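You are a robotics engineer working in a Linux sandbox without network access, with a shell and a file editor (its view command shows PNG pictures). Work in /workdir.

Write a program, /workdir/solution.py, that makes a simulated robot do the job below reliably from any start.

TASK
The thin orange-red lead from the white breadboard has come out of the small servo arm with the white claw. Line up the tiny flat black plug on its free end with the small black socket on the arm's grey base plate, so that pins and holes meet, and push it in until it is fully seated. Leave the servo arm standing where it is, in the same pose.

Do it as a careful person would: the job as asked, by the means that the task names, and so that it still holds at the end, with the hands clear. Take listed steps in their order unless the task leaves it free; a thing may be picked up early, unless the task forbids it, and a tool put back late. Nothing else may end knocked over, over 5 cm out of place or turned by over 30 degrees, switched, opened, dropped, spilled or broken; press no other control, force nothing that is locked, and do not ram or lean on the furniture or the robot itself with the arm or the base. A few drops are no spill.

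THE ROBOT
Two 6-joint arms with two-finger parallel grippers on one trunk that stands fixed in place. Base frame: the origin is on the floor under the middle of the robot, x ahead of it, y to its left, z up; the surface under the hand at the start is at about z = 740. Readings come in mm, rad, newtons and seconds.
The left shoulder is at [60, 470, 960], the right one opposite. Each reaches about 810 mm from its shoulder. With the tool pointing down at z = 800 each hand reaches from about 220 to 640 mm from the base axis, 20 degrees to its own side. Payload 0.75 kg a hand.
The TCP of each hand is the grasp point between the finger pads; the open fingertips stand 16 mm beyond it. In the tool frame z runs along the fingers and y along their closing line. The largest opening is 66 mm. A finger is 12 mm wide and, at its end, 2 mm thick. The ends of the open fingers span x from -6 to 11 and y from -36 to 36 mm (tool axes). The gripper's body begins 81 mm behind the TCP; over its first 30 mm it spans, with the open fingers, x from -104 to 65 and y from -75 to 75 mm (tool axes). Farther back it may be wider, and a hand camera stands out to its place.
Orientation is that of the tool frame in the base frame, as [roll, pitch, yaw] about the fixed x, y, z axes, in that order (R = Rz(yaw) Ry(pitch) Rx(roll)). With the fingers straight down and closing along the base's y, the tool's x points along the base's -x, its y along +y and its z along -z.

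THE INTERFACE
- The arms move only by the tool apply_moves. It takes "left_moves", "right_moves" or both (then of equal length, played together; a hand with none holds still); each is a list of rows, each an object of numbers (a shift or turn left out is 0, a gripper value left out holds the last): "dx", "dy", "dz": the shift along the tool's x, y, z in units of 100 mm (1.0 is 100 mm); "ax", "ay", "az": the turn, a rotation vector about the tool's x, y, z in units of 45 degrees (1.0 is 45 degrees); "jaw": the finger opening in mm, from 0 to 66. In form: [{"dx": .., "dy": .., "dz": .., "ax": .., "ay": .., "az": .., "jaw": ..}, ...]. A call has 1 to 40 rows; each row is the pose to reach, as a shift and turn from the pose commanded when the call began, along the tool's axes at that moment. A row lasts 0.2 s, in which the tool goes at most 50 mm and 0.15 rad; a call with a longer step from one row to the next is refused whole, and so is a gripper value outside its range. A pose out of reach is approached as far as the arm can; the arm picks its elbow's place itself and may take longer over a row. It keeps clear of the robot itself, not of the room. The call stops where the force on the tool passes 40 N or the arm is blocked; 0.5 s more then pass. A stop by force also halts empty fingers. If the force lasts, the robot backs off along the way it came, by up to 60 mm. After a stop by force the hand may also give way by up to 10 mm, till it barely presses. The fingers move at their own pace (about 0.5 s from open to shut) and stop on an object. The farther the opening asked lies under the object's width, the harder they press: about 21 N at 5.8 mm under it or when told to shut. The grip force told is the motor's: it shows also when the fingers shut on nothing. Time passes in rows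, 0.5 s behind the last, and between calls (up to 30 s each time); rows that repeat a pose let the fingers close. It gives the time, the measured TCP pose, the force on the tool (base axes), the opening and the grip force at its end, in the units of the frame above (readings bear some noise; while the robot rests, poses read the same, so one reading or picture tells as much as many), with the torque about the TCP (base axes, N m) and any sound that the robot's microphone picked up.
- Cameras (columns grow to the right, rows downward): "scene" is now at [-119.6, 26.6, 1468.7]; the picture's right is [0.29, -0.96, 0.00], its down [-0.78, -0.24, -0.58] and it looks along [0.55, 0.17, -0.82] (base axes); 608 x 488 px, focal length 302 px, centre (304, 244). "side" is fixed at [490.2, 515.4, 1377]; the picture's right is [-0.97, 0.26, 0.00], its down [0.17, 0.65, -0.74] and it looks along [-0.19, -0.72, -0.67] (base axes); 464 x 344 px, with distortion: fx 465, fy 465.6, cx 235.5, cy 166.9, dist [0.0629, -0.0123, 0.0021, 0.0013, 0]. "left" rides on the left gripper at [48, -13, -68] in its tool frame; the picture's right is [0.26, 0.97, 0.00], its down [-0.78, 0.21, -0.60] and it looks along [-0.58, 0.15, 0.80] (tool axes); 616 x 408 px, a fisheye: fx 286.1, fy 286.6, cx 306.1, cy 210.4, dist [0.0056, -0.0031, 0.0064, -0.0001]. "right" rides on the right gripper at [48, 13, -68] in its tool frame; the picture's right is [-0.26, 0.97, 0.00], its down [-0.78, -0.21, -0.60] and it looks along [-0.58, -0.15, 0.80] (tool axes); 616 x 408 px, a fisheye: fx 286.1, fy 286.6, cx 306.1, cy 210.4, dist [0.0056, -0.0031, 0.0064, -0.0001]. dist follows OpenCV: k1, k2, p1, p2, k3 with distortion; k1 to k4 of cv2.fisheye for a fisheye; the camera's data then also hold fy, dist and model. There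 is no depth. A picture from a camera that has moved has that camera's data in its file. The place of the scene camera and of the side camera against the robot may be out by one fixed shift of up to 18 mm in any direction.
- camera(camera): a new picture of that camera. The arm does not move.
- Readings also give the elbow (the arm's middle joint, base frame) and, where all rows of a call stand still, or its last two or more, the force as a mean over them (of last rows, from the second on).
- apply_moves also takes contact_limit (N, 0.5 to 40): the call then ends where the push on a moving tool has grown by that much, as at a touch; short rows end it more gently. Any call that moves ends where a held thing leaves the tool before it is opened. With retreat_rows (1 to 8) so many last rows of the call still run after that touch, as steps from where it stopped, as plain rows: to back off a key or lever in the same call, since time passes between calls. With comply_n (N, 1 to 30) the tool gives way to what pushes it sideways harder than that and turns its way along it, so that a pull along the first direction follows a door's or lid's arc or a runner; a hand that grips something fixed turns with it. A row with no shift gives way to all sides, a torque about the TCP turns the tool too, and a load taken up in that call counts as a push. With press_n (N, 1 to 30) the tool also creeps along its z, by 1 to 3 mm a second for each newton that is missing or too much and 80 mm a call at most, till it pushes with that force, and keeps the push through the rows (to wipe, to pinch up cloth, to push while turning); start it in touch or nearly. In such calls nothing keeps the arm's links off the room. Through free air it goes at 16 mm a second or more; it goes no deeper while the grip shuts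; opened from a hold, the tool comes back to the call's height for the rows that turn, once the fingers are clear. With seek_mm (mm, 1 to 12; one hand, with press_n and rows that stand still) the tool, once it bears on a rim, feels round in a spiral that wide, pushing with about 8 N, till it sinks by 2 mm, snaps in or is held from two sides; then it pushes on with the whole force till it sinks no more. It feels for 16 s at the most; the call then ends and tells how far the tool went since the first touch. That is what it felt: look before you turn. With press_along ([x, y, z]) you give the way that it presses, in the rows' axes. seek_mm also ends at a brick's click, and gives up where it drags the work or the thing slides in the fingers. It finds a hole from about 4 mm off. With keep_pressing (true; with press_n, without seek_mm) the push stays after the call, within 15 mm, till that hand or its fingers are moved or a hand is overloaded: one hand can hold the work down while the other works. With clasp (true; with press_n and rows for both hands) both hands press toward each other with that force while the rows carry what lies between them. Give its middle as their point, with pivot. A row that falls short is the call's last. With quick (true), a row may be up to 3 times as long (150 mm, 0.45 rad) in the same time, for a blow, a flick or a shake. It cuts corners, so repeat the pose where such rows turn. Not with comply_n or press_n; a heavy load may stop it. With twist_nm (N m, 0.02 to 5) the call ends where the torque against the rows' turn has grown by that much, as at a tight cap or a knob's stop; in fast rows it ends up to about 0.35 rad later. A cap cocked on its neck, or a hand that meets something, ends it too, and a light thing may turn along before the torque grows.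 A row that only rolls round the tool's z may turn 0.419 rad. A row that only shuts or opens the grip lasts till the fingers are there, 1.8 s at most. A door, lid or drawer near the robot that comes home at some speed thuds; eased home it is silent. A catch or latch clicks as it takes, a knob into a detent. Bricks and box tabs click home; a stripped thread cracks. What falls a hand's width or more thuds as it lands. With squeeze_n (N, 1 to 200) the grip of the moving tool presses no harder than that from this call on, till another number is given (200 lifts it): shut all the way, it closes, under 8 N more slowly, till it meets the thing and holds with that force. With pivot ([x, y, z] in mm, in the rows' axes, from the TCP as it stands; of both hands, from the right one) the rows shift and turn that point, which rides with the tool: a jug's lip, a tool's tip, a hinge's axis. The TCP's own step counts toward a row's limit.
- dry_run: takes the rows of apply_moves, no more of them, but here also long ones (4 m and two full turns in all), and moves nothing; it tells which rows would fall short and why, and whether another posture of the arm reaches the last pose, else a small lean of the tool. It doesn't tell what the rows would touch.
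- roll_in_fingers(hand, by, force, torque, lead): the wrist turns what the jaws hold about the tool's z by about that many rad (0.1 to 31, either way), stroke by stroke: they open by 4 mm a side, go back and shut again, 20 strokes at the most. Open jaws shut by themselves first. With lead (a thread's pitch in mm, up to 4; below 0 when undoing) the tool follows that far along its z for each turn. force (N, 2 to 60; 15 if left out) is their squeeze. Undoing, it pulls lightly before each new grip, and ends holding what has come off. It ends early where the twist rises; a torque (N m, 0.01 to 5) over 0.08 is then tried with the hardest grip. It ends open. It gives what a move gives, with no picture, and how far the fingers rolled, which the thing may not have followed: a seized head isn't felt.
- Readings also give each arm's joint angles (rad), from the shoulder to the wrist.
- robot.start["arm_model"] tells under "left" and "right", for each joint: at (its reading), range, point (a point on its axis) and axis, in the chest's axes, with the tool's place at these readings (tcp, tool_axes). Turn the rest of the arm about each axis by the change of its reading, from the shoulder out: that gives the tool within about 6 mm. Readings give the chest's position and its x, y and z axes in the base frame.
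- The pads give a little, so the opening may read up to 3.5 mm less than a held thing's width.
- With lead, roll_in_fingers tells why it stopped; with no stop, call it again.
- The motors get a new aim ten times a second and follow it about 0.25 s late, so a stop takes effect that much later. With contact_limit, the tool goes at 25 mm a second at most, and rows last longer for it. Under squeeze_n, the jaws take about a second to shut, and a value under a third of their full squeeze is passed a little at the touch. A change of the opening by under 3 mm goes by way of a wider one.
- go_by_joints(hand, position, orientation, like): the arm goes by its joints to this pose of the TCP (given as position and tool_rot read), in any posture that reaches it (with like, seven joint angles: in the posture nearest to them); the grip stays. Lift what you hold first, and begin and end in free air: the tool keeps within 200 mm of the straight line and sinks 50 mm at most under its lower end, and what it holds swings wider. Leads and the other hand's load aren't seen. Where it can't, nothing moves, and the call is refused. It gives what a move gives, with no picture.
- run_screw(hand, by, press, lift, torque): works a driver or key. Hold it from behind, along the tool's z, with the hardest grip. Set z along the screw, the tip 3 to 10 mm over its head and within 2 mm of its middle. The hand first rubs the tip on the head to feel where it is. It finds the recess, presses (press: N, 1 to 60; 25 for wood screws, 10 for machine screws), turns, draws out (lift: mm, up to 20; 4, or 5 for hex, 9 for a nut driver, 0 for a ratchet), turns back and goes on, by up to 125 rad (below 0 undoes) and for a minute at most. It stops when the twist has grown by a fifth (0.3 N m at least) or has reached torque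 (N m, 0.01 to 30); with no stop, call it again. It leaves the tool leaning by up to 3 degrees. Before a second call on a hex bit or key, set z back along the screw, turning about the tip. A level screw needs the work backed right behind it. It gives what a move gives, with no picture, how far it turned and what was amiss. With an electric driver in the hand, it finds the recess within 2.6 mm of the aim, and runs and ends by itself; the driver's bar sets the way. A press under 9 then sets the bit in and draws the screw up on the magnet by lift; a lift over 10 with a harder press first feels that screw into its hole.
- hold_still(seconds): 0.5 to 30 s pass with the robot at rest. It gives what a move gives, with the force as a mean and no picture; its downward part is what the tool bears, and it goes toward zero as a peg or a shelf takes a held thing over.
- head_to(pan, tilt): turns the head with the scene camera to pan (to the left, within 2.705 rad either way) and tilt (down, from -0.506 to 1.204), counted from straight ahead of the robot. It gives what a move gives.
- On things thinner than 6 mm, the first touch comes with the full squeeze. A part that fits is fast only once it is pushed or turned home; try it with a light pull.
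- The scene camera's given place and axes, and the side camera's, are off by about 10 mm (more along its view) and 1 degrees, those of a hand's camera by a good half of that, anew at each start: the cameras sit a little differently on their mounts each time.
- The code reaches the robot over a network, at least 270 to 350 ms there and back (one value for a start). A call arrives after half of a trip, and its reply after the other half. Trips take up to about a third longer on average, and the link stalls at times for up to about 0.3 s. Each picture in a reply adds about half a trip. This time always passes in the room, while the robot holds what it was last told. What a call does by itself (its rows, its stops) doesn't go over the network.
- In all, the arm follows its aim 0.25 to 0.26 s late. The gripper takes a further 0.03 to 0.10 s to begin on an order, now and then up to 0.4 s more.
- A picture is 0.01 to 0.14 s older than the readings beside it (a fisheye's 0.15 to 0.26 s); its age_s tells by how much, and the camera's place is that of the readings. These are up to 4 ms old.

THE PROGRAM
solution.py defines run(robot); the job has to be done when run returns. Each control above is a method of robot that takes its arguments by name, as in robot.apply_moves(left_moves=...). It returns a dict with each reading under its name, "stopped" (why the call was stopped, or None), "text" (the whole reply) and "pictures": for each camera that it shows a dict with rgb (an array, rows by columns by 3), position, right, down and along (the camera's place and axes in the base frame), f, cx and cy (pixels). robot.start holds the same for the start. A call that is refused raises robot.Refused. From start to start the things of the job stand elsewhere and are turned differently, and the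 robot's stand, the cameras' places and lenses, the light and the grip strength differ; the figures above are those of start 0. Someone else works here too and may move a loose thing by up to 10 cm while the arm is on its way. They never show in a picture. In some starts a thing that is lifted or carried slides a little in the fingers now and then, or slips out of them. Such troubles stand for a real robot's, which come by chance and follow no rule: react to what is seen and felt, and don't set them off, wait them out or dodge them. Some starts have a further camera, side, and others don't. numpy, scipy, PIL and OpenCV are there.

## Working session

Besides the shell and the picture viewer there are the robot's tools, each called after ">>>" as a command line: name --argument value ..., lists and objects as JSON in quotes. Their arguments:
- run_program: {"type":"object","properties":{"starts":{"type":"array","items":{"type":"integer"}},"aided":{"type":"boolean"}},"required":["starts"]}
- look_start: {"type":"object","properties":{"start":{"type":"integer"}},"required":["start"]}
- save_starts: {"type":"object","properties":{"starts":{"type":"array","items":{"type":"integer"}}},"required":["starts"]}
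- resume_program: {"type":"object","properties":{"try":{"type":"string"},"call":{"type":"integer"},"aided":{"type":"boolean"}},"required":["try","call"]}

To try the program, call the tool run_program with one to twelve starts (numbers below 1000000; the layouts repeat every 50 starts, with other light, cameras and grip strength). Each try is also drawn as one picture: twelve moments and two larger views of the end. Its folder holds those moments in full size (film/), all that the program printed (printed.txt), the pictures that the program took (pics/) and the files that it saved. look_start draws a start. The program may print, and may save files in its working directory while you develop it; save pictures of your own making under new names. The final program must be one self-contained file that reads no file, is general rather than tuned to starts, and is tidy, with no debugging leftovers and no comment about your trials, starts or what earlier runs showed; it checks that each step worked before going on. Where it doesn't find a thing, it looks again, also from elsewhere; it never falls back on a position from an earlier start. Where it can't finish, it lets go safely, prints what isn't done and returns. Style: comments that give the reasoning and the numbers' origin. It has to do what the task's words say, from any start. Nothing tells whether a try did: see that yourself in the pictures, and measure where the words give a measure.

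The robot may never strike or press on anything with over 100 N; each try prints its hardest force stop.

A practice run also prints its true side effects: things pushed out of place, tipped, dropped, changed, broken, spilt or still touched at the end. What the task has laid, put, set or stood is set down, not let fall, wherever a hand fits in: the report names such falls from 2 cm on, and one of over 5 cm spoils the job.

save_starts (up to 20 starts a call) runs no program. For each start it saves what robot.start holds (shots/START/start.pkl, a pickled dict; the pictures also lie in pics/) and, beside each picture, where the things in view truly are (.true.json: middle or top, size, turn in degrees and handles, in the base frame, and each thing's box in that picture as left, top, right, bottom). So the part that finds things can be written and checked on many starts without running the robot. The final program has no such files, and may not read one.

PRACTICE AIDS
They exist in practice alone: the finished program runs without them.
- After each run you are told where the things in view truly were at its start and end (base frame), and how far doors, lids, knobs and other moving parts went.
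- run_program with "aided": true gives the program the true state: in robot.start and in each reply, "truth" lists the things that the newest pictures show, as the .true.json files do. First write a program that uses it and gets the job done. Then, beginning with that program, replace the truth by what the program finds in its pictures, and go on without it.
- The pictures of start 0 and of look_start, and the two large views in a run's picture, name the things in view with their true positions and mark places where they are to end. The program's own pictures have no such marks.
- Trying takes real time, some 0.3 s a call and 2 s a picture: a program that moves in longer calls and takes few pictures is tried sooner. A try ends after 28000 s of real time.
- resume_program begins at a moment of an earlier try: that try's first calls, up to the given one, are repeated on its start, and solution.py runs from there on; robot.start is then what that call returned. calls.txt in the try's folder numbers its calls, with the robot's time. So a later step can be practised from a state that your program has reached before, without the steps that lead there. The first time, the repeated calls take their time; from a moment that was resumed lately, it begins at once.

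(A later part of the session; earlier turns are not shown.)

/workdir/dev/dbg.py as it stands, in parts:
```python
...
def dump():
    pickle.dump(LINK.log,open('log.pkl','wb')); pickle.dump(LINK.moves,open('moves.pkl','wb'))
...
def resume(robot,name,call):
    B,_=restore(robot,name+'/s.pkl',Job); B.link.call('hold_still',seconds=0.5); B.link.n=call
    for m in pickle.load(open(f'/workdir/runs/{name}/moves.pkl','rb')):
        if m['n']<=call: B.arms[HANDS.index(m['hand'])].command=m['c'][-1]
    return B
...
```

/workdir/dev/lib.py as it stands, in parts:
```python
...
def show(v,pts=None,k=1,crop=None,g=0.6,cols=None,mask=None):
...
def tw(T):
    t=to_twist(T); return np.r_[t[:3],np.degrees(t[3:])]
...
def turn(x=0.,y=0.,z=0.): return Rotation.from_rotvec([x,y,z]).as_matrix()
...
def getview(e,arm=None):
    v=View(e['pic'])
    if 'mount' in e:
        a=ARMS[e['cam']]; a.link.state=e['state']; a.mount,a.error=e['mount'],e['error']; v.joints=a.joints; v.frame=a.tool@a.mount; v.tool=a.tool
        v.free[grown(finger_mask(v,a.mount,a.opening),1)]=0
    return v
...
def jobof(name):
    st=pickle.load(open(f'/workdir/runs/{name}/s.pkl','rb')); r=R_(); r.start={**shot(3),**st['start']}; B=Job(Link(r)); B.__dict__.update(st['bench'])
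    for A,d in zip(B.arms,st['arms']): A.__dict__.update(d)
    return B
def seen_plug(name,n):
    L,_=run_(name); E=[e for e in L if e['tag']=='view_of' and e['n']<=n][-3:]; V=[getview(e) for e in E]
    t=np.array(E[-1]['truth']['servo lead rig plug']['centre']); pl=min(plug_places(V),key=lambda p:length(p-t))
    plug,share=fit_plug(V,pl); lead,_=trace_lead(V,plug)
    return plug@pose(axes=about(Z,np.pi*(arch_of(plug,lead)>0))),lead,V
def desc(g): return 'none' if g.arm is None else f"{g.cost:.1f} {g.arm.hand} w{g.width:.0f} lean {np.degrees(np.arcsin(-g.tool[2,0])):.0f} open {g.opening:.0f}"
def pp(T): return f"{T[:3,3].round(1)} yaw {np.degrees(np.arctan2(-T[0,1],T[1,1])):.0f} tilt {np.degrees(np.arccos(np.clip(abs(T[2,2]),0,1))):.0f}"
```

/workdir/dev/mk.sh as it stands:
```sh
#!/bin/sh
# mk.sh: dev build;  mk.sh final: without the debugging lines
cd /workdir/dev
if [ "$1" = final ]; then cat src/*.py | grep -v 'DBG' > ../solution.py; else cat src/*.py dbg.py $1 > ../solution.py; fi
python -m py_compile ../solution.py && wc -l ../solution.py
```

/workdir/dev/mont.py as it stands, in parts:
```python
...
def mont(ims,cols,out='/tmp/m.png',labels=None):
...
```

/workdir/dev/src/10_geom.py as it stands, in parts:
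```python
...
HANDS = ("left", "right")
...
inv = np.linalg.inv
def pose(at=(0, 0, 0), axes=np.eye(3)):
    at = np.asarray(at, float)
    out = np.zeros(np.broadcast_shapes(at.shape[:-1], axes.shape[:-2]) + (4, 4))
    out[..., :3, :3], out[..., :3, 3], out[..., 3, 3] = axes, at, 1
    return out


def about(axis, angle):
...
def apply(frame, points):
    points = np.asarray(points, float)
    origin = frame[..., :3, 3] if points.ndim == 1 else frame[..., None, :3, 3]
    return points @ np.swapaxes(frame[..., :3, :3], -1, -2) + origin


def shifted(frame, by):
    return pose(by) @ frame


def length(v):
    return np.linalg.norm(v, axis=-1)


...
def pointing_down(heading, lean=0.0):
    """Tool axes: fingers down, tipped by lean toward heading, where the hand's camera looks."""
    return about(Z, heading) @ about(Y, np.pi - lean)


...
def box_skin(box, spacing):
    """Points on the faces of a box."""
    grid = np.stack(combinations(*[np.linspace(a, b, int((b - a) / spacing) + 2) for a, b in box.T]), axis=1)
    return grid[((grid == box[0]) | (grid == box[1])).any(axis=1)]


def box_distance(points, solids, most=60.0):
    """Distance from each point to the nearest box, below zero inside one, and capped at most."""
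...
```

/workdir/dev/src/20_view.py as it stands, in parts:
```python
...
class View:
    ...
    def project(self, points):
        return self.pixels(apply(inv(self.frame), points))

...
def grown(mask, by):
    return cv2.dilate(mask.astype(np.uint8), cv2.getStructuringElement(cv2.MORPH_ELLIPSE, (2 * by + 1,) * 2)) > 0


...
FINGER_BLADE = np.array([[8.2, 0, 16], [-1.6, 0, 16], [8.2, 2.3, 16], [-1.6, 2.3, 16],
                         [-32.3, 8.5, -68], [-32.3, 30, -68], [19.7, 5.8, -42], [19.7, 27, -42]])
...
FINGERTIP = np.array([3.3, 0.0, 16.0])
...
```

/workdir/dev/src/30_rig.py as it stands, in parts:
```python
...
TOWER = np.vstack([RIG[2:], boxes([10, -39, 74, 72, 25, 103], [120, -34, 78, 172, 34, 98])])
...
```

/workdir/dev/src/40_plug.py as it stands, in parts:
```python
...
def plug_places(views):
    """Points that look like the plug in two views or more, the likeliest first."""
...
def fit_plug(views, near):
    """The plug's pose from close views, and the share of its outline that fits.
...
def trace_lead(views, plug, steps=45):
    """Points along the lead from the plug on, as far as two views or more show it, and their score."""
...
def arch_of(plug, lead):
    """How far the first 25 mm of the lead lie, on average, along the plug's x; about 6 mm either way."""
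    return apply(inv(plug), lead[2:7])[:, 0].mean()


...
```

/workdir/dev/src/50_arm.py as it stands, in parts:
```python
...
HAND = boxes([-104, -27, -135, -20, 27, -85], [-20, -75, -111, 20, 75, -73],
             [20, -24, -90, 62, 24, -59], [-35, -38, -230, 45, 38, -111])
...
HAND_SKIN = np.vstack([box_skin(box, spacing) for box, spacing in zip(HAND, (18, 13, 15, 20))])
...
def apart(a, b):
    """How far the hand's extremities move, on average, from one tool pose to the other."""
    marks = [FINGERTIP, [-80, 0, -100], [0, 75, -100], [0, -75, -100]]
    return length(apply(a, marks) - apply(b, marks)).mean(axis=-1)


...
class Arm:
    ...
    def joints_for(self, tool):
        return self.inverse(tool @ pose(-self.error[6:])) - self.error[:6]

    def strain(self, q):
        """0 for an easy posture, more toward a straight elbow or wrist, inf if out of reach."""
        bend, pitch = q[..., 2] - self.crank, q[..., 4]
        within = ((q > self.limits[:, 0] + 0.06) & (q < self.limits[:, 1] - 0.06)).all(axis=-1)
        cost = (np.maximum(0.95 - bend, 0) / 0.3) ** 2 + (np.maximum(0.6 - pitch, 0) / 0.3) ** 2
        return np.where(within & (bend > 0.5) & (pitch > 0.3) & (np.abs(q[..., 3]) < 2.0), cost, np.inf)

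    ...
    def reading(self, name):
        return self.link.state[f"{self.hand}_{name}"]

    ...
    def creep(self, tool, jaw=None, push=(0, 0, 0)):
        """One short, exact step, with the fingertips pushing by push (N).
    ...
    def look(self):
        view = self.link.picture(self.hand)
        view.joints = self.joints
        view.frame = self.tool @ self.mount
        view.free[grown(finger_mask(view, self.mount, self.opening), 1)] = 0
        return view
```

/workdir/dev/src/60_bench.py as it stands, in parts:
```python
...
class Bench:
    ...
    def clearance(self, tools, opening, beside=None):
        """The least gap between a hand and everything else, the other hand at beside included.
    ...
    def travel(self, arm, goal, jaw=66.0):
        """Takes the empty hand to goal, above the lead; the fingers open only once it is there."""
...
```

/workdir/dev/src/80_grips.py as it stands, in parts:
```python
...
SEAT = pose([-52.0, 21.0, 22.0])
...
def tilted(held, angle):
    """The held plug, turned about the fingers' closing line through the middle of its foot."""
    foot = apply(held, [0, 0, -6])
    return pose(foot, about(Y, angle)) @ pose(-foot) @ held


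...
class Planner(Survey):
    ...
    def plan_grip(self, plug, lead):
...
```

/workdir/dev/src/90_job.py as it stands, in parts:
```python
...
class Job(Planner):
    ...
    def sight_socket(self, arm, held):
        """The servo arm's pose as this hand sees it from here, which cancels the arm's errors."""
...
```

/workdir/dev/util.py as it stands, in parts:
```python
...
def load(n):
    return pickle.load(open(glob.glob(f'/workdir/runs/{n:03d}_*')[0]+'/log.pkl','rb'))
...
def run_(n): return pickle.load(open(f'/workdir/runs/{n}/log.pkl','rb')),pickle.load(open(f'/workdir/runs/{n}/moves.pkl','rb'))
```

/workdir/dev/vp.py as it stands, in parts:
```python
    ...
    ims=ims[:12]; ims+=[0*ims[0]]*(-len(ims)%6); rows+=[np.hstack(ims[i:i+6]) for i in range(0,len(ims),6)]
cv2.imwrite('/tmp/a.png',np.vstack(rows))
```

```bash
cd /workdir/dev; cat > a_.py <<'E'
from lib import *
from scipy.spatial import ConvexHull
H=ConvexHull(FINGER_BLADE); w=np.array([(a,b,40-a-b) for a in range(41) for b in range(41-a)])/40
D=np.vstack([w@FINGER_BLADE[s] for s in H.simplices])
for name,n in (('033_start50',86),('033_start50',150),('033_start65',94),('033_start57',153)):
    B=jobof(name); plug,lead,V=seen_plug(name,n); g=B.plan_grip(plug,lead); print(name,pp(plug),desc(g),'wrist dir',-inv(g.held)[:3,2],'cam',inv(g.held)[:3,0],'tip',apply(inv(g.held),FINGERTIP))
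    for a in (-8,-4,0,4,8):
      o=''
      for y,z in ((0,0),(0,-6),(0,6),(-3,0),(-3,-6),(-3,6)):
        T=SEAT@pose([0,0,-6],turn(0,np.radians(y),np.radians(z)))@pose([0,0,6])@inv(tilted(g.held,np.radians(a)))
        sk=np.vstack([(D+[0,3.5,0])*[1,s,1] for s in(1,-1)]); P=apply(T,sk); d=np.array([box_distance(P,b[None]).min() for b in TOWER]); 
        P2=apply(T,HAND_SKIN); d2=np.array([box_distance(P2,b[None]).min() for b in TOWER])
        o+=f" | {B.clearance(B.rig@T,7):4.1f} f{d.min():4.1f}@{d.argmin()} h{d2.min():4.1f}@{d2.argmin()}"
      print('%3d'%a,o)
E
python a_.py
```

```text
033_start50 [396.1 232.7 745.2] yaw 29 tilt 3 3.4 left w3 lean -28 open 11 wrist dir [-0.   -0.47  0.88] cam [0.   0.88 0.47] tip [-0.   -2.5   1.82]
 -8  | -3.7 f 0.3@1 h-3.7@14 | -2.0 f 2.9@1 h-2.0@14 | -9.5 f-1.0@1 h-9.5@14 | -1.5 f 1.4@1 h-1.5@14 | -0.0 f 4.3@1 h-0.0@14 | -5.6 f-0.9@1 h-5.6@14
 -4  | -5.6 f 0.9@1 h-5.6@14 | -0.3 f 3.2@1 h-0.3@14 | -6.7 f-0.8@1 h-6.7@14 | -1.8 f 2.0@1 h-1.8@14 |  0.3 f 4.6@1 h 0.3@14 | -6.5 f-0.1@1 h-6.5@14
  0  | -4.0 f 1.6@1 h-4.0@14 | -2.2 f 3.5@1 h-2.2@14 | -6.8 f-0.1@1 h-6.8@14 | -3.0 f 2.8@1 h-3.0@14 |  1.5 f 4.8@1 h 1.5@14 | -3.1 f 0.7@1 h-3.1@14
  4  | -3.1 f 2.3@1 h-3.1@14 | -2.1 f 3.6@1 h-2.1@14 | -7.2 f 0.1@1 h-7.2@14 | -0.6 f 3.5@1 h-0.6@14 |  0.5 f 4.9@1 h 0.5@14 | -3.2 f 1.4@1 h-3.2@14
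  8  | -3.2 f 2.7@1 h-3.2@14 |  0.2 f 3.9@1 h 0.2@14 | -3.2 f 1.1@1 h-3.2@14 |  0.6 f 4.1@1 h 0.6@14 |  1.1 f 5.2@1 h 1.1@14 |  0.0 f 2.3@1 h 0.0@14
033_start50 [391.5 232.8 745.5] yaw 29 tilt 1 3.4 left w3 lean -28 open 11 wrist dir [-0.   -0.47  0.88] cam [0.   0.88 0.47] tip [-0.   -2.5   1.82]
 -8  | -3.7 f 0.3@1 h-3.7@14 | -2.0 f 2.9@1 h-2.0@14 | -9.5 f-1.0@1 h-9.5@14 | -1.5 f 1.4@1 h-1.5@14 | -0.0 f 4.3@1 h-0.0@14 | -5.6 f-0.9@1 h-5.6@14
 -4  | -5.6 f 0.9@1 h-5.6@14 | -0.3 f 3.2@1 h-0.3@14 | -6.7 f-0.8@1 h-6.7@14 | -1.8 f 2.0@1 h-1.8@14 |  0.3 f 4.6@1 h 0.3@14 | -6.5 f-0.1@1 h-6.5@14
  0  | -4.0 f 1.6@1 h-4.0@14 | -2.2 f 3.5@1 h-2.2@14 | -6.8 f-0.1@1 h-6.8@14 | -3.0 f 2.8@1 h-3.0@14 |  1.5 f 4.8@1 h 1.5@14 | -3.1 f 0.7@1 h-3.1@14
  4  | -3.1 f 2.3@1 h-3.1@14 | -2.1 f 3.6@1 h-2.1@14 | -7.2 f 0.1@1 h-7.2@14 | -0.6 f 3.5@1 h-0.6@14 |  0.5 f 4.9@1 h 0.5@14 | -3.2 f 1.4@1 h-3.2@14
  8  | -3.2 f 2.7@1 h-3.2@14 |  0.2 f 3.9@1 h 0.2@14 | -3.2 f 1.1@1 h-3.2@14 |  0.6 f 4.1@1 h 0.6@14 |  1.1 f 5.2@1 h 1.1@14 |  0.0 f 2.3@1 h 0.0@14
033_start65 [340.6 117.2 746.8] yaw -85 tilt 34 4.4 left w3 lean 31 open 19 wrist dir [-0.   -0.69  0.72] cam [-0.   -0.72 -0.69] tip [-0.   -2.5   3.17]
 -8  | -3.6 f-0.1@1 h-3.6@14 | -1.6 f 1.9@1 h-1.6@14 | -9.2 f-1.2@1 h-9.2@14 | -1.1 f 1.1@1 h-1.1@14 |  0.0 f 3.3@1 h 0.0@14 | -5.5 f-0.4@1 h-5.5@14
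 -4  | -3.5 f-0.7@1 h-3.5@14 | -1.0 f 1.3@1 h-1.0@14 | -7.4 f-1.2@1 h-7.4@14 | -3.5 f 0.4@1 h-3.5@14 |  2.6 f 2.7@1 h 2.7@14 | -3.8 f-1.1@1 h-3.8@14
  0  | -4.6 f-1.2@1 h-4.6@14 |  1.2 f 0.7@1 h 2.3@14 | -6.2 f-1.3@9 h-6.2@14 | -0.8 f-0.2@1 h-0.8@14 |  2.1 f 2.0@1 h 2.1@14 | -6.0 f-1.2@1 h-6.0@14
  4  | -1.2 f-1.2@1 h-1.2@14 |  1.2 f 0.5@1 h 1.2@14 | -7.8 f-2.1@9 h-7.8@14 | -0.1 f-0.9@1 h 0.4@14 |  2.4 f 1.8@1 h 2.7@14 | -4.6 f-1.2@9 h-4.6@14
  8  | -1.0 f-1.2@1 h-0.5@14 |  1.1 f 0.7@1 h 7.1@14 | -5.1 f-3.0@9 h-5.1@14 | -0.5 f-0.9@1 h-0.5@14 |  2.2 f 1.8@1 h 6.8@14 | -2.3 f-2.2@9 h-2.3@14
033_start57 [545.8  16.  745.3] yaw -131 tilt 1 3.6 right w3 lean 34 open 22 wrist dir [0.   0.53 0.85] cam [ 0.    0.85 -0.53] tip [0.   2.5  0.18]
 -8  | 11.6 f11.3@1 h16.2@14 | 11.0 f10.2@5 h11.2@14 | 12.3 f12.1@1 h21.6@14 | 12.1 f11.8@1 h18.8@14 | 11.6 f11.2@1 h14.9@14 | 12.8 f12.6@1 h23.9@14
 -4  | 12.7 f12.6@1 h21.2@14 | 12.0 f11.5@5 h14.4@14 | 13.5 f13.5@1 h27.3@14 | 13.2 f13.1@1 h23.1@14 | 12.6 f12.3@1 h17.2@14 | 13.9 f13.9@1 h29.0@14
  0  | 13.9 f13.9@1 h26.8@14 | 13.0 f13.0@1 h19.2@14 | 14.7 f14.7@1 h33.2@14 | 14.3 f14.3@1 h28.1@14 | 13.5 f13.5@1 h21.2@14 | 15.1 f15.1@1 h34.5@14
  4  | 15.0 f15.0@1 h32.7@14 | 14.1 f14.2@1 h24.8@14 | 16.0 f15.9@1 h38.9@5 | 15.4 f15.4@1 h33.5@14 | 14.6 f14.6@1 h26.1@14 | 16.3 f16.2@1 h39.9@5
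  8  | 16.1 f16.1@9 h38.7@14 | 15.2 f15.2@1 h30.7@14 | 16.6 f16.6@9 h44.3@5 | 16.4 f16.4@9 h39.1@14 | 15.7 f15.6@1 h31.4@14 | 16.9 f16.9@9 h45.1@5
```

```bash
cd /workdir/dev; cat ev.py; sed -n 27,32p ../runs/033_start50/calls.txt; cat > y6.py <<'E'
def run(robot):
    B=resume(robot,'033_start50',29); l,r=B.arms; out=[]
    try:
        for head,lean in ((270,-20),(270,-28),(270,-36),(90,20),(90,28),(90,36),(90,44),(90,52)):
            T=B.rig@SEAT@pose(axes=about(Z,np.radians(head)))@pose([0,0,2],pointing_down(0,np.radians(lean)))@pose(-FINGERTIP)
            print(head,lean,(inv(B.rig)@T)[:3,2],l.strain(l.joints_for(T)))
            if np.isinf(l.strain(l.joints_for(T))): continue
            try:
                B.travel(l,shifted(T,[0,0,20]),2.3); l.creep(shifted(T,[0,0,14])); l.creep(shifted(T,[0,0,12]))
                rig=B.sight_socket(l,pose([0,0,0])); T=rig@inv(B.rig)@T; o=[]
                for z in (10,8,6,4,2,0,-2,-4):
                    l.creep(shifted(T,[0,0,z])); t=LINK.truth; d=apply(inv(rig)@l.tool,FINGERTIP)-apply(inv(rig)@T,FINGERTIP)
                    out.append((head,lean,z,inv(rig)@l.tool,inv(rig)@shifted(T,[0,0,z]),l.reading('ft_force'),dict(t)))
                    if apart(l.tool,shifted(T,[0,0,z]))>3.5: break
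                l.look(); l.bias*=0; l.creep(shifted(T,[0,0,25]))
            except Failed as f: print(f)
    finally: dump(); pickle.dump(out,open('out.pkl','wb'))
E
./mk.sh y6.py
```

```text
from lib import *
# ev.py run: when things moved
for n in sys.argv[1:]:
    L,M=run_(n); last={}; print(n)
    for e in sorted(L+M,key=lambda e:e['n']):
        T=e['truth']; o=[]
        for k in('servo claw rig','claw turntable','claw boom','knob board'):
            if k in T:
                t=T[k]; v=np.array([t['now']] if 'claw t' in k or 'boom' in k else t['centre'][:2]+[t['yaw']],float)
                if k in last and np.abs(v-last[k]).max()>(1.5 if k!='knob board' else 8): o.append(f"{k} {v}")
                if k not in last or o and o[-1].startswith(k): last[k]=v
        if o: print(' ',e['n'],e['tag'],o)
27 61.9 s camera
28 66.7 s apply_moves
29 68.0 s hold_still
30 71.1 s apply_moves
31 71.4 s camera
32 75.7 s apply_moves
1683 ../solution.py
```

>>> resume_program --try "033_start50" --call 29 --aided true

```text
start 50: the program ran to its end; ended at 172 s after 85 calls; force stops 0; side effects: none; picture: runs/035_start50/film.png
truly, at the start (base frame, mm): servo lead rig plug middle [517.0, 95.0, 746.0], turned 15.0 degrees; servo claw rig middle [414.0, -9.0, 765.0], turned -151.0 degrees; claw thumb middle [303.0, -94.0, 828.0], turned to 17.5 degrees (shut 0.0, open 35.0); claw finger middle [284.0, -60.0, 828.0], turned to 17.5 degrees (shut 0.0, open 35.0); claw wrist middle [324.0, -53.0, 815.0], turned to 0.0 degrees (shut -75.0, open 75.0); claw boom middle [369.0, -24.0, 826.0], turned to -0.0 degrees (shut -25.0, open 50.0); claw turntable middle [412.0, -6.0, 815.0], turned to -0.0 degrees (shut -75.0, open 75.0); pan knob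 middle [524.0, 269.0, 769.0], turned to 0.0 degrees (shut -150.0, open 150.0); roll knob middle [544.0, 244.0, 769.0], turned to -0.0 degrees (shut -150.0, open 150.0); crocodile clip middle [600.0, 312.0, 800.0], turned -142.0 degrees; knob board middle [572.0, 237.0, 760.0], turned -52.0 degrees; roll wire middle [603.0, 316.0, 793.0]; pan wire middle [605.0, 315.0, 794.0]; claw wire middle [616.0, 294.0, 798.0]; tilt wire middle [649.0, 280.0, 801.0]; crocodile clip middle [658.0, 238.0, 793.0], turned -142.0 degrees
truly, at the end (base frame, mm): servo lead rig plug middle [517.0, 95.0, 746.0], turned 15.0 degrees; servo claw rig middle [414.0, -9.0, 765.0], turned -150.0 degrees; claw turntable middle [412.0, -6.0, 815.0], turned to -0.1 degrees (shut -75.0, open 75.0); claw boom middle [370.0, -23.0, 815.0], turned to -13.1 degrees (shut -25.0, open 50.0); claw wrist middle [328.0, -50.0, 792.0], turned to 0.1 degrees (shut -75.0, open 75.0); claw thumb middle [306.0, -93.0, 797.0], turned to 17.5 degrees (shut 0.0, open 35.0); claw finger middle [286.0, -58.0, 797.0], turned to 17.5 degrees (shut 0.0, open 35.0); servo lead middle [631.0, 162.0, 757.0]; knob board middle [572.0, 237.0, 760.0], turned -52.0 degrees; crocodile clip middle [658.0, 238.0, 793.0], turned -142.0 degrees; green test lead middle [781.0, -110.0, 763.0]; stripboard middle [525.0, -645.0, 748.0], turned -84.0 degrees; weight disc middle [648.0, 313.0, 768.0], turned -102.0 degrees; pliers middle [607.0, -665.0, 748.0], turned -94.0 degrees; breadboard middle [684.0, 321.0, 806.0], turned -142.0 degrees; white test lead middle [829.0, -139.0, 762.0]
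truly, parts that move: claw thumb turns from 0 (shut) to 35 (open) degrees: 17.5 at the start, 17.5 to 17.5 on the way, 17.5 at the end; claw finger turns from 0 (shut) to 35 (open) degrees: 17.5 at the start, 17.5 to 17.5 on the way, 17.5 at the end; claw wrist turns from -75 (shut) to 75 (open) degrees: 0 at the start, 0 to 0.1 on the way, 0.1 at the end; claw boom turns from -25 (shut) to 50 (open) degrees: -0 at the start, -13.1 to -0 on the way, -13.1 at the end; claw turntable turns from -75 (shut) to 75 (open) degrees: -0 at the start, -0.6 to 1.2 on the way, -0.1 at the end; pan knob turns from -150 (shut) to 150 (open) degrees: 0 at the start, 0 to 0 on the way, 0 at the end; roll knob turns from -150 (shut) to 150 (open) degrees: -0 at the start, -0 to -0 on the way, -0 at the end; claw knob turns from -150 (shut) to 150 (open) degrees: 0 at the start, 0 to 0 on the way, 0 at the end
270 -20 [ 0.    0.34 -0.94] 0.07268931731473938
270 -28 [ 0.    0.47 -0.88] 0.00823667749798357
270 -36 [ 0.    0.59 -0.81] 0.6817210275463439
90 20 [ 0.    0.34 -0.94] 0.1882086651352686
90 28 [ 0.    0.47 -0.88] 0.00010188501587321494
90 36 [ 0.    0.59 -0.81] 0.5752476988045051
90 44 [ 0.    0.69 -0.72] inf
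90 52 [ 0.    0.79 -0.62] inf
```

```bash
cd /workdir/dev; cat > a_.py <<'E'
from lib import *
O=pickle.load(open('/workdir/runs/035_start50/out.pkl','rb'))
S=box_skin(HAND[1],1.5); S2=box_skin(HAND[2],1.5)
for head,lean,z,T,G,F,t in O:
    P=apply(T,S); d=np.array([box_distance(P,b[None]).min() for b in TOWER]); e=d.copy(); e[14]=99
    print(head,lean,z,(apply(T,FINGERTIP)-apply(G,FINGERTIP)).round(1),tw(T@inv(G))[3:].round(1),'boom',t['claw boom']['now'],t['claw turntable']['now'],'hull %.1f'%d[14],'parts %.1f@%d'%(e.min(),e.argmin()+2),'front %.1f cheek %.1f'%(d[7],d[6]))
E
python a_.py
```

```text
270 -20 10 [ 0.8  0.2 -1.4] [ 0.  -0.1 -0.1] boom -0.0 -0.0 hull 5.4 parts 7.9@6 front 15.4 cheek 13.8
270 -20 8 [-0.5 -0.6  0.1] [-0.   0.2  0.2] boom -0.0 -0.0 hull 4.5 parts 7.3@6 front 15.2 cheek 13.2
270 -20 6 [0.1 1.7 1.9] [ 0.5 -0.   0.2] boom -0.0 -0.0 hull 4.1 parts 6.4@6 front 14.7 cheek 12.3
270 -20 4 [ 0.4 -0.3 -0.5] [-0.3 -0.  -0.2] boom -0.0 -0.0 hull 0.4 parts 3.3@6 front 12.6 cheek 9.3
270 -20 2 [-0.2  0.2  1.5] [-0.1 -0.   0.1] boom -0.0 -0.0 hull 0.4 parts 3.1@6 front 12.8 cheek 9.0
270 -20 0 [-0.   0.   1.4] [ 0.  -0.   0.3] boom -1.3 0.0 hull -1.9 parts 1.0@6 front 11.5 cheek 6.9
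270 -20 -2 [0.6 2.1 2.8] [ 0.6  0.1 -0.2] boom -3.6 -0.0 hull -3.3 parts -0.3@6 front 10.9 cheek 5.5
270 -20 -4 [0.4 2.2 4.6] [ 0.8  0.1 -0.3] boom -3.7 -0.0 hull -3.6 parts -0.3@6 front 11.0 cheek 5.2
270 -28 10 [-0.4  0.4  1.2] [0.2 0.  0.1] boom -3.7 -0.1 hull 0.9 parts 8.4@6 front 12.8 cheek 13.5
270 -28 8 [-0.5  0.4  0.2] [-0.1  0.2 -0.1] boom -3.7 -0.1 hull -1.4 parts 5.6@6 front 11.8 cheek 10.8
270 -28 6 [0.8 0.2 0.4] [ 0.1 -0.1 -0.2] boom -3.7 -0.1 hull -2.3 parts 4.4@6 front 10.8 cheek 9.5
270 -28 4 [-0.   1.1  2.3] [0.5 0.  0. ] boom -3.7 -0.1 hull -2.7 parts 3.8@6 front 11.1 cheek 8.9
270 -28 2 [-0.1  0.4  1. ] [0.2 0.  0. ] boom -3.7 -0.1 hull -4.4 parts 1.2@6 front 11.1 cheek 6.3
270 -28 0 [ 0.2 -0.2  0.2] [-0.1 -0.   0.1] boom -3.7 -0.1 hull -6.3 parts -0.5@6 front 10.7 cheek 4.1
270 -28 -2 [ 0.2 -0.8 -0.5] [-0.3 -0.1  0.1] boom -3.7 -0.1 hull -7.8 parts -0.8@12 front 10.8 cheek 2.1
270 -28 -4 [-0.3  1.2  1.5] [0.3 0.  0. ] boom -3.7 -0.1 hull -8.6 parts -1.6@12 front 11.2 cheek 1.2
270 -36 10 [-1.3  0.4  1. ] [0.1 0.3 0.3] boom -3.7 0.3 hull -1.4 parts 7.7@6 front 12.0 cheek 12.0
270 -36 8 [ 0.1 -0.   0.4] [-0.   0.3 -0.1] boom -3.7 0.3 hull -2.2 parts 6.1@6 front 10.8 cheek 10.4
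270 -36 6 [ 1.5 -0.3 -0.7] [-0.1 -0.1 -0.3] boom -3.7 0.3 hull -3.9 parts 4.1@6 front 10.0 cheek 8.5
270 -36 4 [0.4 0.6 0.3] [ 0.2 -0.1 -0.1] boom -3.7 0.3 hull -4.7 parts 2.8@6 front 10.8 cheek 7.1
270 -36 2 [-0.9  0.7  0.7] [0.3 0.  0.4] boom -3.7 0.3 hull -6.1 parts 1.1@6 front 11.4 cheek 5.3
270 -36 0 [-1.2  0.6  1.3] [-0.  -0.1  0.5] boom -4.6 0.3 hull -6.8 parts 0.4@6 front 11.7 cheek 4.2
270 -36 -2 [-0.2  1.9  3.3] [ 0.4 -0.3  0.3] boom -5.4 0.5 hull -7.2 parts -0.2@6 front 11.3 cheek 3.8
270 -36 -4 [-0.1  2.2  5.4] [ 0.6 -0.3  0.3] boom -5.5 0.9 hull -7.3 parts -0.2@6 front 11.1 cheek 3.7
90 20 10 [ 0.8 -0.2 -0.1] [ 0.   0.1 -0. ] boom -6.1 0.9 hull 8.7 parts 9.1@6 front 17.7 cheek 15.7
90 20 8 [0.6 1.  0.2] [ 0.1 -0.1 -0. ] boom -6.1 0.9 hull 7.1 parts 7.1@6 front 16.7 cheek 14.0
90 20 6 [-0.1 -0.5 -0.3] [-0.  -0.2 -0.1] boom -6.1 0.9 hull 4.8 parts 5.4@6 front 15.7 cheek 11.8
90 20 4 [ 0.3 -1.4 -1.6] [-0.4  0.1 -0.1] boom -6.1 0.9 hull 1.6 parts 2.6@6 front 13.1 cheek 8.7
90 20 2 [0.3 0.8 1.3] [ 0.2  0.1 -0.1] boom -6.1 0.9 hull 2.0 parts 2.5@6 front 13.3 cheek 9.0
90 20 0 [-0.   0.5 -0.1] [0.2 0.1 0.3] boom -6.1 0.9 hull -1.4 parts -0.4@6 front 11.6 cheek 5.6
90 20 -2 [0.  0.4 1.9] [ 0.1 -0.   0.3] boom -6.1 0.9 hull -1.2 parts -0.4@6 front 11.8 cheek 5.8
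90 20 -4 [0.3 0.9 3.9] [0.3 0.  0.1] boom -6.1 1.0 hull -1.4 parts -0.5@6 front 11.6 cheek 5.6
90 28 10 [0.4 0.8 0.7] [ 0.1  0.2 -0.2] boom -6.1 1.2 hull 2.2 parts 7.7@6 front 13.3 cheek 12.9
90 28 8 [0.4 0.1 0.6] [-0.1  0.  -0.1] boom -6.1 1.2 hull 0.4 parts 6.3@6 front 12.4 cheek 11.5
90 28 6 [ 0.5 -0.1  0.1] [ 0.  -0.  -0.2] boom -6.1 1.2 hull -2.2 parts 4.2@6 front 11.2 cheek 9.4
90 28 4 [ 0.4 -0.7 -0.8] [-0.1 -0.2  0. ] boom -6.1 1.2 hull -4.1 parts 2.0@6 front 10.9 cheek 7.2
90 28 2 [0.1 0.8 0.1] [-0.  -0.1  0. ] boom -6.1 1.2 hull -5.3 parts 0.6@6 front 11.0 cheek 5.5
90 28 0 [0.1 0.4 0.5] [ 0.  -0.2  0.1] boom -6.8 1.2 hull -6.2 parts -0.3@6 front 11.1 cheek 4.3
90 28 -2 [0.8 0.8 1.4] [ 0.3  0.  -0.1] boom -11.3 1.2 hull -7.1 parts -0.2@6 front 10.2 cheek 3.0
90 28 -4 [1.  0.7 2.7] [ 0.3 -0.1 -0.1] boom -13.0 1.2 hull -7.5 parts -0.5@12 front 10.2 cheek 2.5
90 36 10 [-0.3  0.3 -0.2] [0.1 0.2 0.2] boom -13.1 1.2 hull -1.8 parts 6.9@6 front 11.0 cheek 11.2
90 36 8 [ 0.4  0.  -0.3] [ 0.1  0.  -0. ] boom -13.1 1.2 hull -2.5 parts 5.7@6 front 10.6 cheek 10.0
90 36 6 [ 0.5 -0.5 -0. ] [-0.3 -0.1 -0.1] boom -13.1 1.2 hull -3.5 parts 4.7@6 front 10.6 cheek 9.1
90 36 4 [ 0.8 -0.1 -0.5] [-0.  -0.2 -0.2] boom -13.1 1.2 hull -4.7 parts 2.6@6 front 10.6 cheek 7.0
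90 36 2 [-0.6  1.   1.9] [ 0.4  0.2 -0. ] boom -13.1 1.2 hull -5.5 parts 2.0@6 front 11.4 cheek 6.2
90 36 0 [ 0.3 -0.2 -0.1] [-0.1 -0.1  0.1] boom -13.1 1.2 hull -7.1 parts -0.4@6 front 10.7 cheek 3.9
90 36 -2 [-0.3  0.5  2.1] [-0.   0.  -0.1] boom -13.1 0.7 hull -7.2 parts -0.4@6 front 11.3 cheek 3.7
90 36 -4 [-1.6  1.9  4.8] [0.7 0.1 0.4] boom -13.1 -0.6 hull -7.8 parts -0.6@6 front 12.1 cheek 3.0
```

```bash
cd /workdir/dev; cat > a_.py <<'E'
from lib import *
L,M=run_('033_start55'); B=jobof('033_start55'); ims=[]
for e in L:
    if e['cam']!='scene' and (62<=e['n']<=130): 
        v=getview(e); p=e['truth']['servo lead rig plug']; c=v.project(np.array(p['centre'])); c=np.clip(c,(110,90),(506,318)).astype(int)
        im=show(v,k=1.15,crop=(c[0]-110,c[1]-90,c[0]+110,c[1]+90),g=0.7); cv2.putText(im,f"{e['n']} {e['tag']} y{p['yaw']:.0f} t{p['tilt']}",(2,12),0,0.45,(255,0,0),1); ims.append(im)
mont(ims,5,'/tmp/a.png'); print(len(ims))
for m in M:
    if 50<=m['n']<=122: p=m['truth']['servo lead rig plug']; print(m['n'],m['tag'][0],m['w'],np.array(p['centre'],int),int(p['yaw']),p['tilt'],end='; ')
E
python a_.py
```

```text
18
50 g 1.2 [379  80 747] 58 14; 51 f 1.2 [372  77 747] 56 9; 52 f 1.2 [526  20 748] 63 21; 53 c 1.2 [526  20 747] 63 22; 54 c 1.2 [527  23 748] 64 23; 55 g 11.1 [531  19 746] 62 2; 56 f 11.1 [525  13 747] 61 20; 58 f 11.1 [525  13 747] 63 25; 59 g 66.0 [525  13 747] 63 25; 61 f 66.0 [525  13 747] 63 25; 63 f 66.0 [525  13 747] 63 25; 65 f 66.0 [525  13 747] 63 25; 67 f 66.0 [525  13 747] 63 25; 69 f 66.0 [525  13 747] 63 25; 70 f 10.8 [525  13 747] 63 25; 71 c 10.8 [525  13 747] 63 25; 74 c 10.8 [525  13 747] 63 25; 76 c 10.8 [526  13 746] 61 23; 78 c 10.8 [526  13 746] 61 18; 79 c 10.8 [526  13 747] 62 21; 80 c 10.5 [526  10 746] 65 11; 81 c 10.2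 [527  11 746] 62 23; 82 c 10.5 [522  -2 742] 54 83; 83 c 10.5 [522  -2 742] 54 83; 84 g 2.7 [520  -3 742] 118 89; 85 f 2.4 [518 -10 745] 71 65; 87 f 2.4 [517 -13 744] 73 67; 88 f 2.4 [524  -8 742] 69 88; 89 c 2.7 [522  -7 742] 55 89; 90 c 2.7 [523  -5 742] 57 89; 91 g 12.3 [522  -6 742] 51 84; 92 f 12.6 [517 -13 746] 71 37; 94 f 12.6 [517 -14 746] 72 31; 95 g 66.0 [517 -14 746] 72 31; 96 f 66.0 [517 -14 746] 72 31; 98 f 66.0 [517 -14 746] 72 31; 100 f 66.0 [517 -14 746] 72 31; 102 f 66.0 [517 -14 746] 72 31; 103 f 19.8 [517 -14 746] 72 31; 104 c 19.8 [517 -14 746] 72 31; 107 c 19.8 [517 -14 746] 72 31; 109 c 19.8 [517 -13 746] 73 32; 111 c 19.8 [517 -12 745] 75 50; 112 c 19.8 [517 -11 745] 75 52; 113 c 19.8 [518 -11 744] 75 63; 114 c 19.8 [516 -13 742] 102 89; 115 c 19.8 [515 -13 742] 128 90; 116 c 19.8 [515 -13 742] 88 89; 117 g 0.0 [507  -8 742] 137 90; 118 f 0.0 [502 -14 755] 110 75; 119 g 9.9 [494  -9 743] 100 84; 120 f 9.9 [494  -9 743] 100 84; 122 f 9.9 [494  -9 743] 100 84; 
```

View /tmp/a.png

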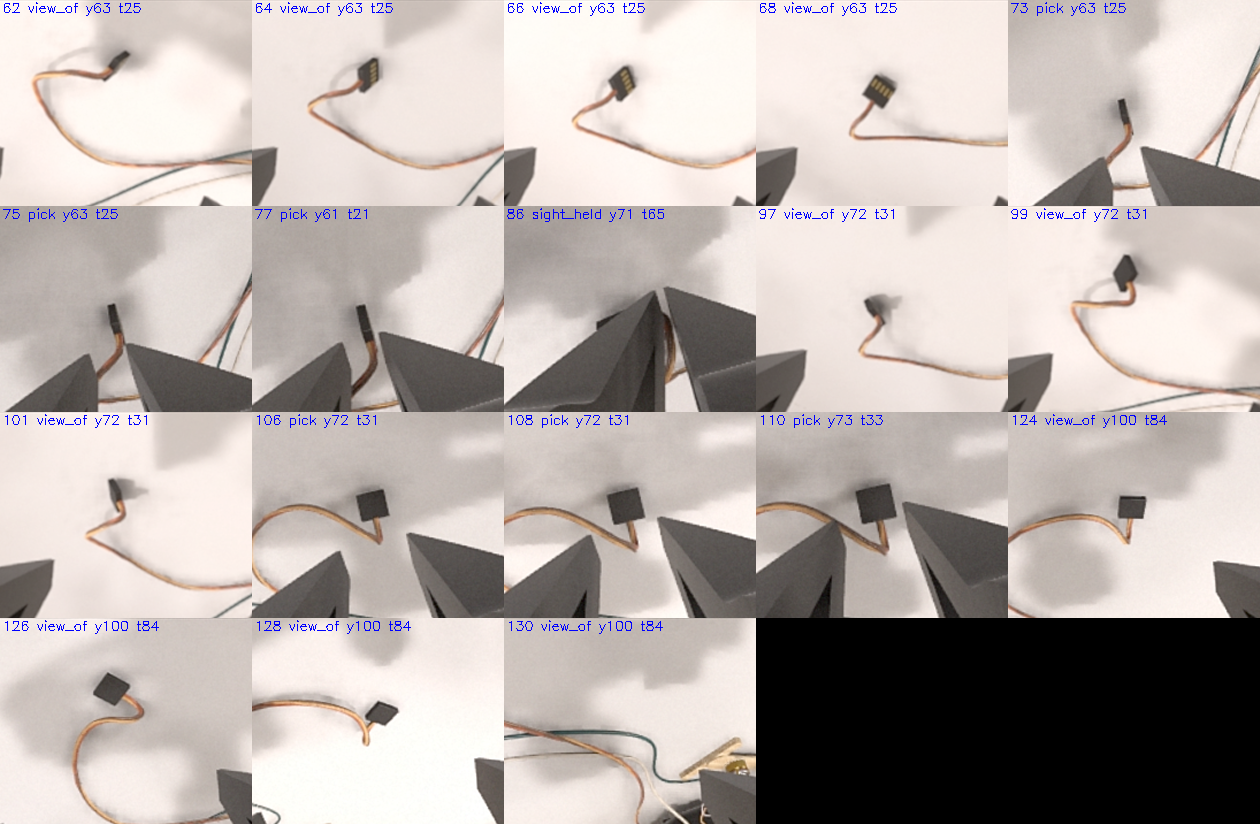

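```bash
cd /workdir/dev; cat > a_.py <<'E'
from lib import *
ims=[]
for name,n in (('033_start55',68),('033_start55',101),('033_start55',128),('033_start65',126),('033_start50',39)):
    L,_=run_(name); E=[e for e in L if e['tag']=='view_of' and e['n']<=n][-3:]; V=[getview(e) for e in E]
    t=np.array(E[-1]['truth']['servo lead rig plug']['centre']); P=plug_places(V); pl=min(P,key=lambda p:length(p-t))
    F=[v.frame for v in V]
    plug,share=fit_plug(V,pl); lead,_=trace_lead(V,plug); print(name,n,np.array(P).round().tolist(),pp(plug),share,len(lead),arch_of(plug,lead),[(v.frame-f)[:3,3].round(1).tolist() for v,f in zip(V,F)]); print(apply(inv(plug),lead[:14]).T.round(0))
    for v in V:
        c=v.project(plug[:3,3]); c=np.clip(c,(130,100),(486,308)).astype(int); ims.append(show(v,v.project(lead),k=1.6,crop=(c[0]-130,c[1]-60,c[0]+130,c[1]+100),g=0.7))
mont(ims,3,'/tmp/a.png')
E
python a_.py
```

```text
033_start55 68 [[525.0, 8.0, 745.0]] [523.5   7.1 744.8] yaw -121 tilt 25 0.9325153374233128 21 6.099244498881967 [[-1.0, -0.1, -0.1], [-0.7, -0.1, -0.1], [0.0, 0.0, 0.0]]
[[-0.  0.  2.  3.  5.  9. 12. 15. 17. 20. 22. 23. 25. 25.]
 [ 0.  0.  0.  0.  0.  2.  4.  7. 10. 13. 16. 19. 22. 26.]
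 [ 6. 10. 14. 18. 21. 23. 23. 23. 22. 21. 19. 17. 15. 13.]]
033_start55 101 [[516.0, -18.0, 743.0], [482.0, 108.0, 800.0]] [516.  -20.  744.2] yaw -107 tilt 31 0.9183673469387755 6 5.308196028161767 [[0.3, 0.3, -0.1], [-0.2, -0.9, 0.1], [-0.0, 0.0, -0.0]]
[[ 0.  0.  1.  4.  7. 10.]
 [-0.  0.  0. -0. -1. -3.]
 [ 6. 10. 14. 17. 20. 22.]]
033_start55 128 [[493.0, -16.0, 743.0], [579.0, 57.0, 750.0], [606.0, 39.0, 744.0], [561.0, -17.0, 781.0], [510.0, 0.0, 813.0], [501.0, 227.0, 740.0], [490.0, 152.0, 787.0], [514.0, 19.0, 805.0], [523.0, -65.0, 814.0], [520.0, -40.0, 807.0], [514.0, -16.0, 818.0], [572.0, 25.0, 766.0]] [493.5 -16.5 742.6] yaw -120 tilt 87 0.9943181818181818 4 2.7383946078562644 [[0.4, 0.3, -0.7], [-0.1, -0.1, 0.2], [-0.0, -0.0, 0.0]]
[[ 0.  1.  2.  4.]
 [ 0.  0.  0.  0.]
 [ 6. 10. 14. 17.]]
033_start65 126 [[338.0, 120.0, 746.0]] [339.6 119.2 747.3] yaw 117 tilt 33 0.9935483870967742 15 6.9675080351954986 [[0.4, -0.2, 1.1], [0.2, 0.7, -0.2], [-0.0, -0.0, -0.0]]
[[  0.   1.   2.   4.   7.  10.  13.  15.  17.  19.  21.  23.  25.  27.]
 [ -0.  -1.  -1.  -2.  -3.  -5.  -8. -11. -14. -17. -20. -23. -26. -28.]
 [  6.  10.  14.  17.  20.  21.  21.  20.  19.  17.  16.  14.  12.   9.]]
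033_start50 39 [[515.0, 99.0, 747.0], [527.0, 95.0, 736.0], [575.0, 181.0, 747.0], [574.0, 218.0, 757.0], [524.0, 184.0, 788.0], [537.0, 207.0, 767.0]] [516.7  95.4 745.8] yaw 14 tilt 2 0.9936305732484076 23 -6.989084844679473 [[-0.1, -0.2, 0.3], [0.3, 0.4, -0.5], [-0.0, 0.0, 0.0]]
[[ -0.  -0.  -1.  -3.  -7. -10. -14. -17. -20. -23. -23. -24. -24. -24.]
 [ -0.   0.   0.  -0.  -1.  -2.  -3.  -4.  -7. -10. -13. -16. -19. -22.]
 [  6.  10.  14.  17.  20.  21.  23.  24.  24.  22.  20.  18.  15.  12.]]
```

View /tmp/a.png

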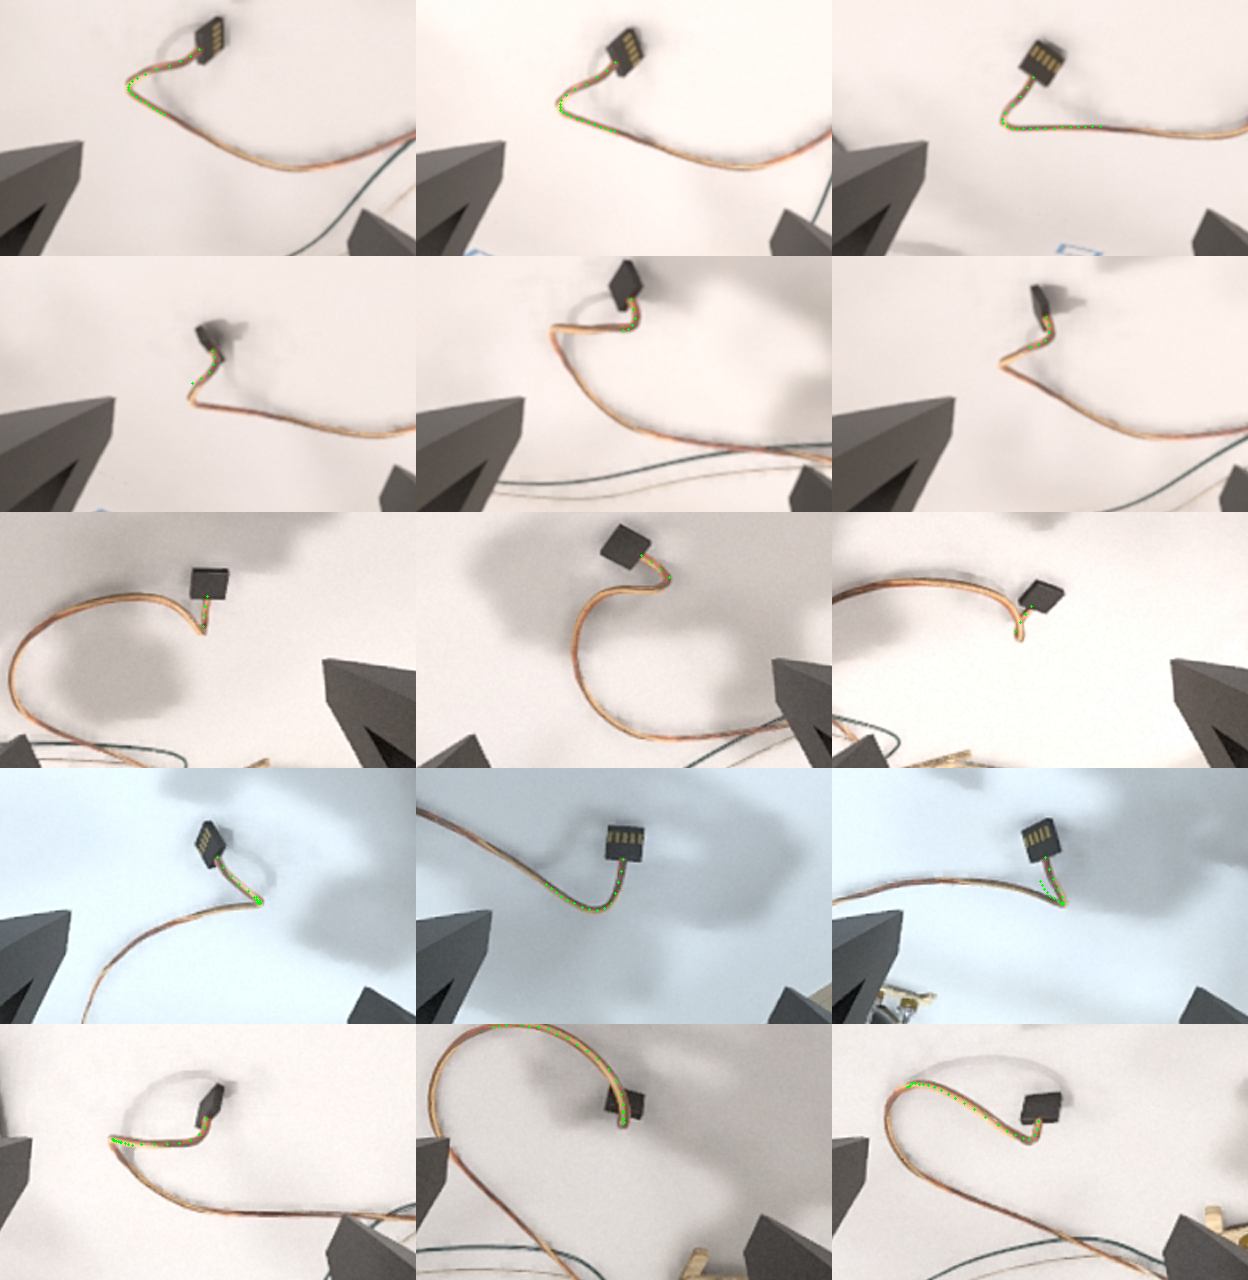

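```bash
cd /workdir/dev; cat > a_.py <<'E'
from lib import *
ims=[]
def ridge(v):
    red, green, blue = np.moveaxis(cv2.GaussianBlur(v.rgb, (0, 0), 0.7) / v.bench, 2, 0)
    warmth = (red - 0.4 * green - 0.6 * blue) / (red + 0.15)
    return cv2.morphologyEx(np.maximum(warmth, 0), cv2.MORPH_TOPHAT, np.ones((15, 15)))*v.free
for name,n in (('033_start55',101),('033_start55',128),('033_start65',126)):
    L,_=run_(name); E=[e for e in L if e['tag']=='view_of' and e['n']<=n][-3:]; V=[getview(e) for e in E]
    for v in V:
        c=v.project(np.array(E[-1]['truth']['servo lead rig plug']['centre'])); c=np.clip(c,(130,100),(486,308)).astype(int); r=ridge(v)[c[1]-60:c[1]+100,c[0]-130:c[0]+130]
        print(v.bench,np.percentile(r,[50,80,90,99,99.9]).round(3).tolist())
        ims.append(cv2.resize(cv2.applyColorMap(np.clip(r/0.4*255,0,255).astype(np.uint8),cv2.COLORMAP_JET),None,fx=1.5,fy=1.5))
mont(ims,3,'/tmp/a.png')
import os
for d in sorted(glob.glob('/workdir/runs/0[23]*/log.pkl')):
    L=pickle.load(open(d,'rb')); o=''
    for h in HANDS:
        E=[e for e in L if e['cam']==h and 'mount' in e][2:6]
        if E:
            v=getview(E[-1]); r=ridge(v); m=(v.free>0)&(v.grey>0.6*v.bench.mean())&~grown(r>0.12,6); o+=f" {h} {v.bench} {np.percentile(r[m],[50,95,99]).astype(float).round(3).tolist()}"
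    if '030' in d or '033' in d: print(d[14:26],o)
E
python a_.py
```

```text
[236. 220. 211.] [0.0, 0.0, 0.002, 0.201, 0.287]
[250. 231. 214.] [0.0, 0.0, 0.0, 0.234, 0.328]
[241. 224. 211.] [0.0, 0.0, 0.0, 0.214, 0.312]
[242. 228. 219.] [0.0, 0.006, 0.01, 0.278, 0.349]
[241. 228. 219.] [0.001, 0.007, 0.01, 0.282, 0.371]
[253. 241. 232.] [0.0, 0.003, 0.007, 0.269, 0.364]
[225. 244. 251.] [0.0, 0.002, 0.004, 0.184, 0.299]
[180. 196. 208.] [0.003, 0.007, 0.009, 0.224, 0.315]
[215. 233. 245.] [0.0, 0.005, 0.008, 0.211, 0.304]
030_start51/  left [243. 234. 232.] [0.0, 0.008, 0.035] right [215. 197. 192.] [0.0, 0.012, 0.024]
030_start53/  left [189. 180. 187.] [0.0, 0.006, 0.016] right [190. 180. 185.] [0.0, 0.008, 0.013]
030_start54/  left [240. 234. 229.] [0.001, 0.005, 0.012] right [218. 211. 202.] [0.0, 0.005, 0.015]
030_start56/  left [230. 214. 202.] [0.0, 0.011, 0.023] right [204. 194. 185.] [0.0, 0.012, 0.016]
030_start58/  left [229. 218. 215.] [0.0, 0.008, 0.023] right [225. 210. 203.] [0.0, 0.012, 0.02]
030_start59/  left [253. 243. 231.] [0.0, 0.008, 0.023] right [207. 207. 204.] [0.0, 0.008, 0.014]
033_start50/  left [209. 199. 194.] [0.0, 0.01, 0.016] right [211. 211. 210.] [0.0, 0.005, 0.015]
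033_start53/  left [207. 197. 204.] [0.0, 0.005, 0.012] right [201. 191. 196.] [0.0, 0.007, 0.013]
033_start55/  left [248. 231. 219.] [0.0, 0.005, 0.025] right [244. 230. 218.] [0.0, 0.008, 0.019]
033_start57/  left [212. 206. 205.] [0.0, 0.006, 0.018] right [249. 235. 230.] [0.0, 0.008, 0.024]
033_start62/  left [197. 200. 194.] [0.0, 0.004, 0.019] right [165. 157. 151.] [0.0, 0.007, 0.012]
033_start65/  left [215. 235. 247.] [0.0, 0.009, 0.024] right [240. 220. 207.] [0.0, 0.011, 0.019]
```

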